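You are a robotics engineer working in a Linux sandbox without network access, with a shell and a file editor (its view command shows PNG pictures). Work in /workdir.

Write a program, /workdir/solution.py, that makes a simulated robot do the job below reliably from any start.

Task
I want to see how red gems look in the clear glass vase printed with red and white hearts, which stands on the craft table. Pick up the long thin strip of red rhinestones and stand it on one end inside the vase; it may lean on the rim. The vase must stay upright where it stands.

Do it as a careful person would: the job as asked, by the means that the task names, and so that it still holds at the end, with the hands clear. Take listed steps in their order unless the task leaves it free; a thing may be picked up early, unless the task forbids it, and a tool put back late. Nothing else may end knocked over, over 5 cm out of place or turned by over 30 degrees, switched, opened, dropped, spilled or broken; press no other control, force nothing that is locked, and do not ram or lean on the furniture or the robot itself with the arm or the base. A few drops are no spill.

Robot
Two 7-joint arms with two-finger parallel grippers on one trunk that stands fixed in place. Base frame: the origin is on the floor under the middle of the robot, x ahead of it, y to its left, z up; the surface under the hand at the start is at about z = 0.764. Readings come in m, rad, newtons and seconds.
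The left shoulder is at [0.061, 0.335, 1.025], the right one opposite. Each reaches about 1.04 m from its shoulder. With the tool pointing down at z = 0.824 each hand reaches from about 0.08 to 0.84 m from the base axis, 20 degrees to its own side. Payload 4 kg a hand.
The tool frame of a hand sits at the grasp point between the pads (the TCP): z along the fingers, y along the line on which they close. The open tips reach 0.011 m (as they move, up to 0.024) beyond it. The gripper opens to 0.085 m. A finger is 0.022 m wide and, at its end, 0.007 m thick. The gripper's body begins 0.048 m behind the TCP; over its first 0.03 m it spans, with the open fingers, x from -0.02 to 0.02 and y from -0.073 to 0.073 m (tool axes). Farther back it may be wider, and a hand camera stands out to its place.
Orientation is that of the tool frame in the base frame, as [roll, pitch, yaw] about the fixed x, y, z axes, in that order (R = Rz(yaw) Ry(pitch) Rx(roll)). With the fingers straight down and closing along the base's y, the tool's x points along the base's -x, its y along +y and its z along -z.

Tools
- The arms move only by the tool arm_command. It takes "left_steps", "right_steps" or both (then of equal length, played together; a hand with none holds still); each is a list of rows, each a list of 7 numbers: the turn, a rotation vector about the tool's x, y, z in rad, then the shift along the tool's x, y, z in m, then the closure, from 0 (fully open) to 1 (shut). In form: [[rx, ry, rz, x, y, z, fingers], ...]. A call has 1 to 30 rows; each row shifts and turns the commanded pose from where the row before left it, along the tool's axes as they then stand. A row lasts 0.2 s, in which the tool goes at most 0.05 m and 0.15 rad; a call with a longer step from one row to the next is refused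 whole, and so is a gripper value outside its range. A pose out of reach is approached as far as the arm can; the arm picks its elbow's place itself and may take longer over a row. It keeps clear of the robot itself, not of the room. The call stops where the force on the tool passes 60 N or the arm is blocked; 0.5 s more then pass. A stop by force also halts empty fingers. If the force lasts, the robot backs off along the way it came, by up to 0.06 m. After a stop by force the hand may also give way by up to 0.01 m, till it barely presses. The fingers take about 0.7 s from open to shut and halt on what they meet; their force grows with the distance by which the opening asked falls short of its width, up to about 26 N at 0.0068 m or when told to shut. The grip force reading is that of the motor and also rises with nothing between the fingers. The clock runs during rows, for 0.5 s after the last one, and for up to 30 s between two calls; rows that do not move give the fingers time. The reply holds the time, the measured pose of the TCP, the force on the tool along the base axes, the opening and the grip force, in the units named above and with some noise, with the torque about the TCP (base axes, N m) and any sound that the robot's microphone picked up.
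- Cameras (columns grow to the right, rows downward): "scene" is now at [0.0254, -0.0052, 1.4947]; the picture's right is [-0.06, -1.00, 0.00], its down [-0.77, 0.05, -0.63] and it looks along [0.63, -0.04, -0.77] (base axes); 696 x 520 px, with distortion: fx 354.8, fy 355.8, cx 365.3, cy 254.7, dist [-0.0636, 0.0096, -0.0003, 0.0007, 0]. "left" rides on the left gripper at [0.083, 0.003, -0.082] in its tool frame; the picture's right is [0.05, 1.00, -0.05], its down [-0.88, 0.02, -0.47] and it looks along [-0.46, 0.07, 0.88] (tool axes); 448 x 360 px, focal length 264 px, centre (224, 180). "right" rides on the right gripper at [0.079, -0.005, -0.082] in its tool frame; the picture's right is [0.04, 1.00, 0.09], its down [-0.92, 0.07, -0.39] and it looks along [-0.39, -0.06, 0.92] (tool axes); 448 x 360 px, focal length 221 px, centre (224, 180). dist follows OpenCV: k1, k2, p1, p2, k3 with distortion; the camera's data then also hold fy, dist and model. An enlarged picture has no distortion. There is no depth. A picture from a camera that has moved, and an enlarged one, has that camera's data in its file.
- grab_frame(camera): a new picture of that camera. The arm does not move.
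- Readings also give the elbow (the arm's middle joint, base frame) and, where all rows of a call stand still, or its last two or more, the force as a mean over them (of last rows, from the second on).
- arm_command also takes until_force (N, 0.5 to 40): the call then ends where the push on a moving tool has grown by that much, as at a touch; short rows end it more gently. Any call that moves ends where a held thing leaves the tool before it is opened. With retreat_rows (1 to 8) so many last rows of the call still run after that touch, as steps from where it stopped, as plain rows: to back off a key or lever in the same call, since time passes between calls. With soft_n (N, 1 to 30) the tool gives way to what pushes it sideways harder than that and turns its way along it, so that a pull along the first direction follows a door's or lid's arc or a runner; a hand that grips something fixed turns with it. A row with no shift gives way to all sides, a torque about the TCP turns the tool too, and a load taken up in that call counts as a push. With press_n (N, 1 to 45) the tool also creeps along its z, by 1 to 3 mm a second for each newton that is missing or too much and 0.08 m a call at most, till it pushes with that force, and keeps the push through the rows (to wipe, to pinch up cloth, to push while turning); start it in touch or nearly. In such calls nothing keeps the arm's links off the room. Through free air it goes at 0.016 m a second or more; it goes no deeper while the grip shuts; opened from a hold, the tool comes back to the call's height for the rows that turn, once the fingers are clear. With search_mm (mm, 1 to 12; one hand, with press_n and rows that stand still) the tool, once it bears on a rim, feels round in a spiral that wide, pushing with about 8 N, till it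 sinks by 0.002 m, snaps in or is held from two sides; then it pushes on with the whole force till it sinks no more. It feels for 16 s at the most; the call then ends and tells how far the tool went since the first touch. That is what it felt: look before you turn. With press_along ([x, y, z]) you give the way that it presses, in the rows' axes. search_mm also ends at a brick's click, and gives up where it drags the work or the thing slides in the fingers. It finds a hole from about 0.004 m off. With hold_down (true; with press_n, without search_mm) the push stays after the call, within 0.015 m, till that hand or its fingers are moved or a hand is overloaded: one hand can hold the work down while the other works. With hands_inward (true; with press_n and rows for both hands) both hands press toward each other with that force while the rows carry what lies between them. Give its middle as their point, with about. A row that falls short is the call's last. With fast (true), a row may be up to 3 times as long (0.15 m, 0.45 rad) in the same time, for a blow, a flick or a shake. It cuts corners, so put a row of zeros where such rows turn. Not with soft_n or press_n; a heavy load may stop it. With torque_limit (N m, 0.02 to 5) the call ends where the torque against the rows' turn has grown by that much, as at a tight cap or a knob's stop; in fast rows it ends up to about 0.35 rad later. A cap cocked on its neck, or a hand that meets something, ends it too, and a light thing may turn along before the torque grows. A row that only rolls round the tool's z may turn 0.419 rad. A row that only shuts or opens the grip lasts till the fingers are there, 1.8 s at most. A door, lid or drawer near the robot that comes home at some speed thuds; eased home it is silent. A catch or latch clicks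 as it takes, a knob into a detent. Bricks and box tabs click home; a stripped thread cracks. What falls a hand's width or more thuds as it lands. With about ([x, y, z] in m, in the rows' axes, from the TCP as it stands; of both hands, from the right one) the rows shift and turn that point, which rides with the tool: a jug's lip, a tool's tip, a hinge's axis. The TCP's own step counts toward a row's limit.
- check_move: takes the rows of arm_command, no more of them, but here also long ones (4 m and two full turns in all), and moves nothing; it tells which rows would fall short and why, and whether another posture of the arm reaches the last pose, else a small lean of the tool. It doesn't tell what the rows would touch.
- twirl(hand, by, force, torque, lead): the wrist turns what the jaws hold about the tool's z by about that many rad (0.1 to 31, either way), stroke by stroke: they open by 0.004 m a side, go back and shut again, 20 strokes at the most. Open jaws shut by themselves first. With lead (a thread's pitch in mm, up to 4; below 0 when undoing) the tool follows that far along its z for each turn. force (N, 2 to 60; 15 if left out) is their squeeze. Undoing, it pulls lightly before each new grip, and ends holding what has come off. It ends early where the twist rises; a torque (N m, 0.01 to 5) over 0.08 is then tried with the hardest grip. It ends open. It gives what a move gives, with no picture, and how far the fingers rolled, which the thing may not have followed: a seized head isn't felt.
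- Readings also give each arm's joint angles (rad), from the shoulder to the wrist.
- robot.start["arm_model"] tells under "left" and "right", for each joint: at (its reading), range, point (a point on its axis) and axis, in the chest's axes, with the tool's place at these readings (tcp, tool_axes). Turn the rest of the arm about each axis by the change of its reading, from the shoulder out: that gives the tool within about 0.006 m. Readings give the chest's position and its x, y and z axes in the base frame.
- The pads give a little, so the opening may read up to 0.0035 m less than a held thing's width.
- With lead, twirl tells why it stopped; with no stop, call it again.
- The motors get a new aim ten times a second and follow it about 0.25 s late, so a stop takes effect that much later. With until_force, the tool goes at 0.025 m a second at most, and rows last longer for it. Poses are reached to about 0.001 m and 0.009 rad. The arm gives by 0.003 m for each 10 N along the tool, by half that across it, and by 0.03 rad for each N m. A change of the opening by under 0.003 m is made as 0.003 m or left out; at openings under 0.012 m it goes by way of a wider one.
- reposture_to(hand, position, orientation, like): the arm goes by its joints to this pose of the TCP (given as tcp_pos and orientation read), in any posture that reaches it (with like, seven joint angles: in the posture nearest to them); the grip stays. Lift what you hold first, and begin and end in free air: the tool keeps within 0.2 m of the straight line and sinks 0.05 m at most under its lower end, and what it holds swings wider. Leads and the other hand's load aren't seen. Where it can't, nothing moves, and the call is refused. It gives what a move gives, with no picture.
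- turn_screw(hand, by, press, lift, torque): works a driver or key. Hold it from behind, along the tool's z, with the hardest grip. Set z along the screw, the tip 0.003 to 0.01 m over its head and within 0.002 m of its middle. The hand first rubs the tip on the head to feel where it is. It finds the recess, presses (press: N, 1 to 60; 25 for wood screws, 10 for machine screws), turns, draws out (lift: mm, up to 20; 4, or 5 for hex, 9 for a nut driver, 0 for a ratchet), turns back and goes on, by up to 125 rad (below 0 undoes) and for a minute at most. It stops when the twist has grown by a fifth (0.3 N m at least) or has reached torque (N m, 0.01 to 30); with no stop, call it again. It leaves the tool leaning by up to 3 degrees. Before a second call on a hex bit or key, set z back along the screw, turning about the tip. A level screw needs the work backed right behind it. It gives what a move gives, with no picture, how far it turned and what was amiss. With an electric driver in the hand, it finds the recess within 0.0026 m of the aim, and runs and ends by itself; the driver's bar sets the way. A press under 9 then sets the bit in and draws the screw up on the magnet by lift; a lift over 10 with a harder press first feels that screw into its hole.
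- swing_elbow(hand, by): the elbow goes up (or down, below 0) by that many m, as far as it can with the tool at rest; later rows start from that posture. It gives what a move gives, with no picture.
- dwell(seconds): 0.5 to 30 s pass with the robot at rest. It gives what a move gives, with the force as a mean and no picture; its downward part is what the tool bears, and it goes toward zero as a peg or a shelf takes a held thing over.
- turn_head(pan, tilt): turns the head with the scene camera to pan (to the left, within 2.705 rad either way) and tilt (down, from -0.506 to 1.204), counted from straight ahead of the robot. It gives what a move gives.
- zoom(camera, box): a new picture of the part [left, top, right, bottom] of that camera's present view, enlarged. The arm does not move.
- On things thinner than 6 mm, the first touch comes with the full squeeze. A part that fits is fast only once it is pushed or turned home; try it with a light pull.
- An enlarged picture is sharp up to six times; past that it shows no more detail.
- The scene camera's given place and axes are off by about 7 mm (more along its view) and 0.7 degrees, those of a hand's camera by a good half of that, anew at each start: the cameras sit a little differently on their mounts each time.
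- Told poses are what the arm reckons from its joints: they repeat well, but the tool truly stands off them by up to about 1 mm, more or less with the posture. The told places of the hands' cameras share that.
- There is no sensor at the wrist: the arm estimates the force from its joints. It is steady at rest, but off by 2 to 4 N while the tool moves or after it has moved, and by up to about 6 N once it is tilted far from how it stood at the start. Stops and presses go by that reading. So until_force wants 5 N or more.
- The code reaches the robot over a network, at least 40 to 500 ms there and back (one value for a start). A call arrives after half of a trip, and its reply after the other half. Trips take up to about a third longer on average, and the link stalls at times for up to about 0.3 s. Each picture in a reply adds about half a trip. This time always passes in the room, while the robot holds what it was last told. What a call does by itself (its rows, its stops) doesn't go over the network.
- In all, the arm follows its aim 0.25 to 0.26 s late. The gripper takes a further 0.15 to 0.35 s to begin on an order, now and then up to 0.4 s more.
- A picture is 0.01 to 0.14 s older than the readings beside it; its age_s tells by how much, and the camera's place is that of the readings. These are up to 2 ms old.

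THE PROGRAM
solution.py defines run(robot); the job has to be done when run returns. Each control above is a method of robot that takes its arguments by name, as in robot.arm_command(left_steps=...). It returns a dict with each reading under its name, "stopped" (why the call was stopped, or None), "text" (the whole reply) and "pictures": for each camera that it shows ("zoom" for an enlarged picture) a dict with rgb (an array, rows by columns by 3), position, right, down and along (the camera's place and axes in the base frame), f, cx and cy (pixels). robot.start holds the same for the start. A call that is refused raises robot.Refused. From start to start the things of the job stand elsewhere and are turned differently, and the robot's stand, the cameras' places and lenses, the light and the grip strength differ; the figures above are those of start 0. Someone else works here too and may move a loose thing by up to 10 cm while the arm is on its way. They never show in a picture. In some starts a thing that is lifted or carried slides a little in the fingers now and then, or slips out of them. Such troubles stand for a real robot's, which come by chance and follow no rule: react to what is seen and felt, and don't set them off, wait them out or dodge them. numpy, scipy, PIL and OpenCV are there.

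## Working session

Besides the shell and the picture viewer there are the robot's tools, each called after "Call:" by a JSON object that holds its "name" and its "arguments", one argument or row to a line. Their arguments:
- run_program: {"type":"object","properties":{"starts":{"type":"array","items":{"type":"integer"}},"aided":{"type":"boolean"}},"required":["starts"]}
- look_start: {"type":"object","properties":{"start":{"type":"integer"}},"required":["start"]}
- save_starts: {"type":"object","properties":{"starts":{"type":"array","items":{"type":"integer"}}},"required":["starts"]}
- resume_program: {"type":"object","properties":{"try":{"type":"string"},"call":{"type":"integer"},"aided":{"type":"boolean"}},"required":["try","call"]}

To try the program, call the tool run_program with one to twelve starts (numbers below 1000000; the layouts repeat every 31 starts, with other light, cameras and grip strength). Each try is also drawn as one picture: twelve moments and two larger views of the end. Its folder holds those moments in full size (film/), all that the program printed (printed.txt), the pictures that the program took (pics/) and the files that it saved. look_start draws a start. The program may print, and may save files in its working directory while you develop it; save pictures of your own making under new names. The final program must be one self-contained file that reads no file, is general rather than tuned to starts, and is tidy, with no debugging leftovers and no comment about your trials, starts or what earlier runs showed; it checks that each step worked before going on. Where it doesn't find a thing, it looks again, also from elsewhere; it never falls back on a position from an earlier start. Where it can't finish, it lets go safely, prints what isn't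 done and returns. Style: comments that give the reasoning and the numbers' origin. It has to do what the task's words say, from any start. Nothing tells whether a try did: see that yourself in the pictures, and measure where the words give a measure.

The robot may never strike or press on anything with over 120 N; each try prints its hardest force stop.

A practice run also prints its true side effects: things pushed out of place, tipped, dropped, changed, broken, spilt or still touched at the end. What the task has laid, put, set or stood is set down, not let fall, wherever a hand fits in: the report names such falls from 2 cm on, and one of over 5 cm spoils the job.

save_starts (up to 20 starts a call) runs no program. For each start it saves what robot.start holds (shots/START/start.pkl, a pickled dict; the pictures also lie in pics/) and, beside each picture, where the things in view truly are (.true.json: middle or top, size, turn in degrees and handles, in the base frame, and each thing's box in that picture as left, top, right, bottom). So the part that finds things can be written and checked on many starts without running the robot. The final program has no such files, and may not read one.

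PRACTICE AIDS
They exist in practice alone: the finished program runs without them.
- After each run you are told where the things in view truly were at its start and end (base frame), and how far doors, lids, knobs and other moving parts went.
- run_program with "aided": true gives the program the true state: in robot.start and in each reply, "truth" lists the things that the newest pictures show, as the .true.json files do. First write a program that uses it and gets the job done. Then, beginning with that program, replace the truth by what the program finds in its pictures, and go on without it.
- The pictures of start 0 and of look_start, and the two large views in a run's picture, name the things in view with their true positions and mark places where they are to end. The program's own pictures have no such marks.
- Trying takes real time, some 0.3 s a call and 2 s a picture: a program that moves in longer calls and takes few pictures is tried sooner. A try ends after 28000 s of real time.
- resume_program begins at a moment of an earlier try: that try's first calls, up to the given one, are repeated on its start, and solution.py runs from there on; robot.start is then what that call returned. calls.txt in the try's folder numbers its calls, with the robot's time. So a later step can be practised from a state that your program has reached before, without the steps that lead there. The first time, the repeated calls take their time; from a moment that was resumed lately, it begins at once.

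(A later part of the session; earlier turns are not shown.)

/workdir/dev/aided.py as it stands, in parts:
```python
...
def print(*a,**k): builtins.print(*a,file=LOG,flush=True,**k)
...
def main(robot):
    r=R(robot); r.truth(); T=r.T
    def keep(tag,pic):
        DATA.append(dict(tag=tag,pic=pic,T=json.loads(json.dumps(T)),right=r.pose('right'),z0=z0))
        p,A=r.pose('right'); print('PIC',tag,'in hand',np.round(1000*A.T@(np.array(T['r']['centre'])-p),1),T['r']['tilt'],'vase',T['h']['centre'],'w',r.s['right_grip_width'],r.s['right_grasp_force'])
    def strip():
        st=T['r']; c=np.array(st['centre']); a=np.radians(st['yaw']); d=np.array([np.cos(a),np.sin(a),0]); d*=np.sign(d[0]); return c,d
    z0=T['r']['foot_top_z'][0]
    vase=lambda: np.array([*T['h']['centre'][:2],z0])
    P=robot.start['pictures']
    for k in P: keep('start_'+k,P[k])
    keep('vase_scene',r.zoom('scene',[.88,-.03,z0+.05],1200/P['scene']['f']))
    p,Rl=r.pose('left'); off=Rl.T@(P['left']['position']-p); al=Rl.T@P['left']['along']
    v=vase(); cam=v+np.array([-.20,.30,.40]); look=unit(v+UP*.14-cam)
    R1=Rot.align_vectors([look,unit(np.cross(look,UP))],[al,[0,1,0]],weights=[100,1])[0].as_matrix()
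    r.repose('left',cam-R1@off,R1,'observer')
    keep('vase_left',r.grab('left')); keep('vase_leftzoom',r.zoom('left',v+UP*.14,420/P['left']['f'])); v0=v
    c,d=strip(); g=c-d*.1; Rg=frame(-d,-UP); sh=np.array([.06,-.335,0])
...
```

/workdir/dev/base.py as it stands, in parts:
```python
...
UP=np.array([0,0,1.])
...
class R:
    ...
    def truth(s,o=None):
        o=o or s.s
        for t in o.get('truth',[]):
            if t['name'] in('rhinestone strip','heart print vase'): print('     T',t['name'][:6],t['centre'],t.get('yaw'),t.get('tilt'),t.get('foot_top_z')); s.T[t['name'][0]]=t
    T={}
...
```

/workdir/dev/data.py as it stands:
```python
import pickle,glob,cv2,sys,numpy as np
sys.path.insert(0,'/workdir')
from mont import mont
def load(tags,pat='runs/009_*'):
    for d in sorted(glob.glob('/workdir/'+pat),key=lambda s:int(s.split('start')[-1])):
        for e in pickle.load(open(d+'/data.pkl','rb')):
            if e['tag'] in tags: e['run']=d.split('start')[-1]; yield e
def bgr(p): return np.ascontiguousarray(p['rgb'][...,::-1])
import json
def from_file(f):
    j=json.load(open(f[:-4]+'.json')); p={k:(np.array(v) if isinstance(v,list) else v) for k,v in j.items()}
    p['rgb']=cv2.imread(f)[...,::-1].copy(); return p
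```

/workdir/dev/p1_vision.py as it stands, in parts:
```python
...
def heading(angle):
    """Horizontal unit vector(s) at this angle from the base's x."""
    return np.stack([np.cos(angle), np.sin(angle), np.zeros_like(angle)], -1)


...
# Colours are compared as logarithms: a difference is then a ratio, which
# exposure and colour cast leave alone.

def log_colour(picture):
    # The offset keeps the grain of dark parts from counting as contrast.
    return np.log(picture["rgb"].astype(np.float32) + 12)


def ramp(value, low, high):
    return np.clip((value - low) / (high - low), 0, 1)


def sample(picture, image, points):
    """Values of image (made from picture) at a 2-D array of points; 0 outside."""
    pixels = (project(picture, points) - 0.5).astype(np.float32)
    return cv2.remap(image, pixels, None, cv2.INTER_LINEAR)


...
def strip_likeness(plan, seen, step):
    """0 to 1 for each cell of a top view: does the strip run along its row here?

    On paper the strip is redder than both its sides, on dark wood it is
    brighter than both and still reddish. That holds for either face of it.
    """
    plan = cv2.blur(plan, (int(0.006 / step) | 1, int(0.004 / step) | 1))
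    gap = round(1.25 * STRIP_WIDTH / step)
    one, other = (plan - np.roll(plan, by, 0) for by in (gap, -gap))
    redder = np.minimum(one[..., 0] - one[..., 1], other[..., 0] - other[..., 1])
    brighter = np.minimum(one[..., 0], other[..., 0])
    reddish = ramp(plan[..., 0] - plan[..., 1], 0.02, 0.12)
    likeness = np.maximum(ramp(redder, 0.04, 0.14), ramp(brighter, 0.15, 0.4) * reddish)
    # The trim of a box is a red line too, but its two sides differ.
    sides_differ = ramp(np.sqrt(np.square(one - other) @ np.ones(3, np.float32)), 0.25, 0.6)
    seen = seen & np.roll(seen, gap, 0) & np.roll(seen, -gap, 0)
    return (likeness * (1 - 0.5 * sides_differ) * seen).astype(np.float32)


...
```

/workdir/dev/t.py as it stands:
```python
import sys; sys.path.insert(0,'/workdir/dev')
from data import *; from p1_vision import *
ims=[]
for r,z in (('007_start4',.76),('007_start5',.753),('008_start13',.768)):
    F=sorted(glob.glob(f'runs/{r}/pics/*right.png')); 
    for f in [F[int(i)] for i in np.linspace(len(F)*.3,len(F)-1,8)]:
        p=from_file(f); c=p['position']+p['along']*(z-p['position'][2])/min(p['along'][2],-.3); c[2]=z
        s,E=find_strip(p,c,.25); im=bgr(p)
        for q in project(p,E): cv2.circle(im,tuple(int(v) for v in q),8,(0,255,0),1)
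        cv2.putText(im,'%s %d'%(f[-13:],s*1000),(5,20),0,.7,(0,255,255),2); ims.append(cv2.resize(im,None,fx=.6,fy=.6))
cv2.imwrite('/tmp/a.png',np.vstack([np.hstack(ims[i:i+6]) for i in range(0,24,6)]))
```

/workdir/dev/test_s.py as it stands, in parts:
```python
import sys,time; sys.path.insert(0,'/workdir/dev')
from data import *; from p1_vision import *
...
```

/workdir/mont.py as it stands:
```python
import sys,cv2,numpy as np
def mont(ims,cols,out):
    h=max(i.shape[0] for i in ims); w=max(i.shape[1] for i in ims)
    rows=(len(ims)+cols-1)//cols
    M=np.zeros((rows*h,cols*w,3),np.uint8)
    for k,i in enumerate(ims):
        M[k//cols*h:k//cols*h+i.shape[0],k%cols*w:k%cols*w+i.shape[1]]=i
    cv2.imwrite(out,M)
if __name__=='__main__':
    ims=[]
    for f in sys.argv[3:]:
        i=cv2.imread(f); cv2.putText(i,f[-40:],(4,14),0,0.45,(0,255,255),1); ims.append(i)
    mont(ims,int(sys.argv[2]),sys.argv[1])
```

View /tmp/a.png

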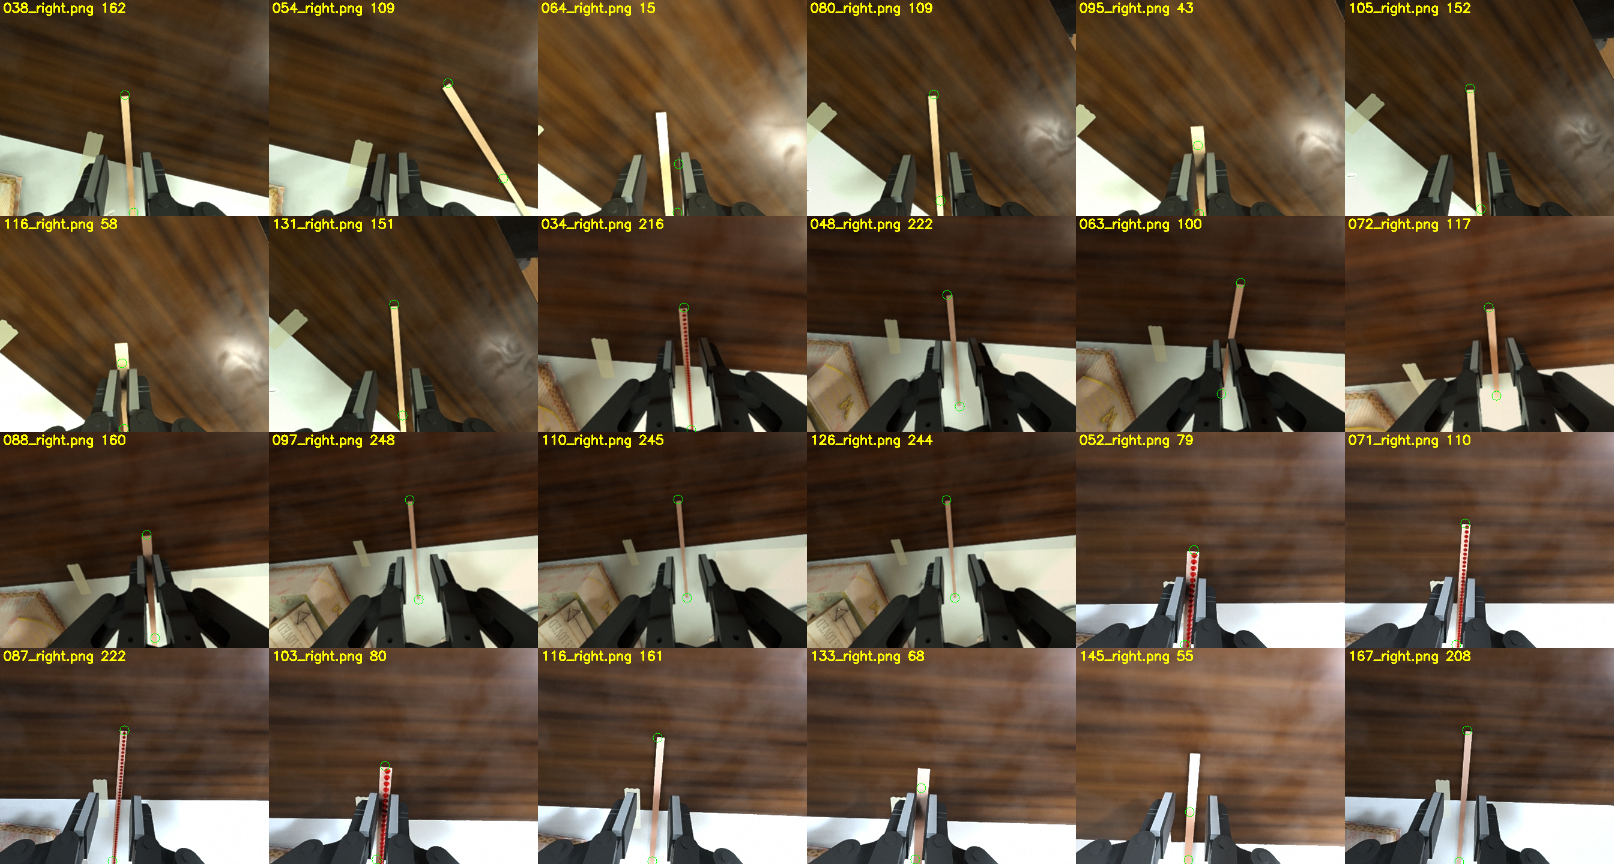

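```bash
cd /workdir && python3 - <<'E'
import cv2,numpy as np,glob
for f,(x,y) in (('runs/007_start4/pics/064_right.png',((662-538)/.6,125/.6)),('runs/008_start13/pics/145_right.png',((1195-1076)/.6,(765-648)/.6))):
    im=cv2.imread(f)[...,::-1]
    for k in range(0,120,15): 
        r=im[int(y)+k,int(x)-15:int(x)+15].astype(int); i=r.sum(1).argsort()[-6]; print(r[i],end=' ')
    print()
s=open('dev/p1_vision.py').read()
s=s.replace('''    reddish = ramp(plan[..., 0] - plan[..., 1], 0.02, 0.12)
''','''    # Over dark wood the camera may burn the strip out; its hue then tells nothing.
    reddish = np.maximum(ramp(plan[..., 0] - plan[..., 1], 0.02, 0.12),
                         ramp(plan[..., 0], np.log(235 + DARK), np.log(250 + DARK)))
''').replace('''    # The offset keeps the grain of dark parts from counting as contrast.
    return np.log(picture["rgb"].astype(np.float32) + 12)''','''    return np.log(picture["rgb"].astype(np.float32) + DARK)''').replace('''# exposure and colour cast leave alone.

''','''# exposure and colour cast leave alone.

DARK = 12  # added to all grey levels, so that the grain of dark parts is no contrast


''')
open('dev/p1_vision.py','w').write(s)
E
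python3 dev/t.py
```

```text
[255 255 254] [254 254 254] [255 254 255] [255 254 250] [255 250 193] [255 247 172] [255 249 179] [255 255 179] 
[255 255 255] [255 255 255] [255 255 255] [255 255 255] [255 255 255] [255 247 230] [248 207 186] [233 184 160] 
```

View /tmp/a.png

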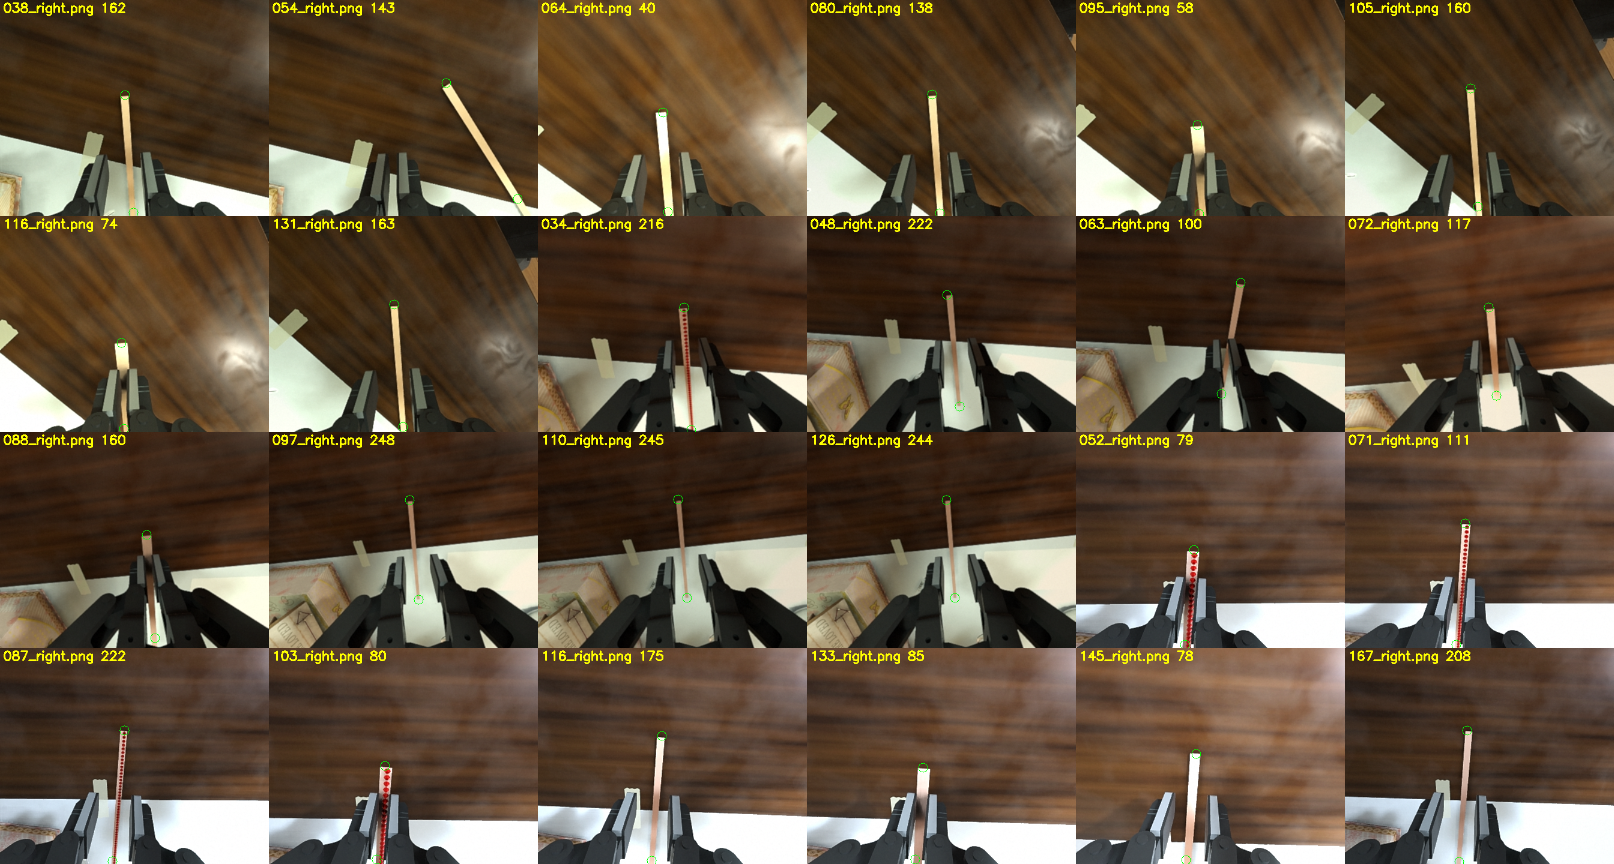

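```bash
cd /workdir && cat > dev/t.py <<'E'
import sys; sys.path.insert(0,'/workdir/dev')
from data import *; from p1_vision import *
ims=[]
for s in range(16):
    st=pickle.load(open(f'shots/{s}/start.pkl','rb')); o={}
    for f in glob.glob(f'shots/{s}/**/*.true.json',recursive=True):
        T=json.load(open(f)); T=T if isinstance(T,list) else T.get('things',T)
        o.update({t['name']:t for t in T})
    z=o['heart print vase']['foot_top_z'][0]; k=.0025
    Y,X=np.meshgrid(np.arange(.45,-.6,-k),np.arange(1.15,.15,-k)); p=st['pictures']['scene']
    im=sample(p,bgr(p),np.dstack([X,Y,X*0+z]))
    px=lambda q:(int((.45-q[1])/k),int((1.15-q[0])/k))
    for n,t in o.items():
        if 'centre' not in t or 'size' not in t: continue
        c=np.array(t['centre']); d=heading(np.radians(t.get('yaw',0))); m=np.cross(UP,d); a,b=t['size'][0]/2,t['size'][1]/2
        top=t['foot_top_z'][1]-z
        cv2.polylines(im,[np.array([px(c+i*a*d+j*b*m) for i,j in((1,1),(1,-1),(-1,-1),(-1,1))])],True,(0,0,255) if top>.15 else (0,255,255) if top>.06 else (0,255,0),1)
    v=o['heart print vase']['centre']; cv2.line(im,px([.06,-.335]),px(v),(255,0,0)); cv2.line(im,px([.3,-.15]),px(v),(255,255,0)); cv2.circle(im,px([.5,-.1]),int(.13/k),(255,0,255))
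    cv2.putText(im,str(s),(5,20),0,.7,(0,255,255),2); ims.append(im)
cv2.imwrite('/tmp/a.png',np.vstack([np.hstack(ims[i:i+4]) for i in range(0,16,4)]))
E
python3 dev/t.py
```

```text
(no output)
```

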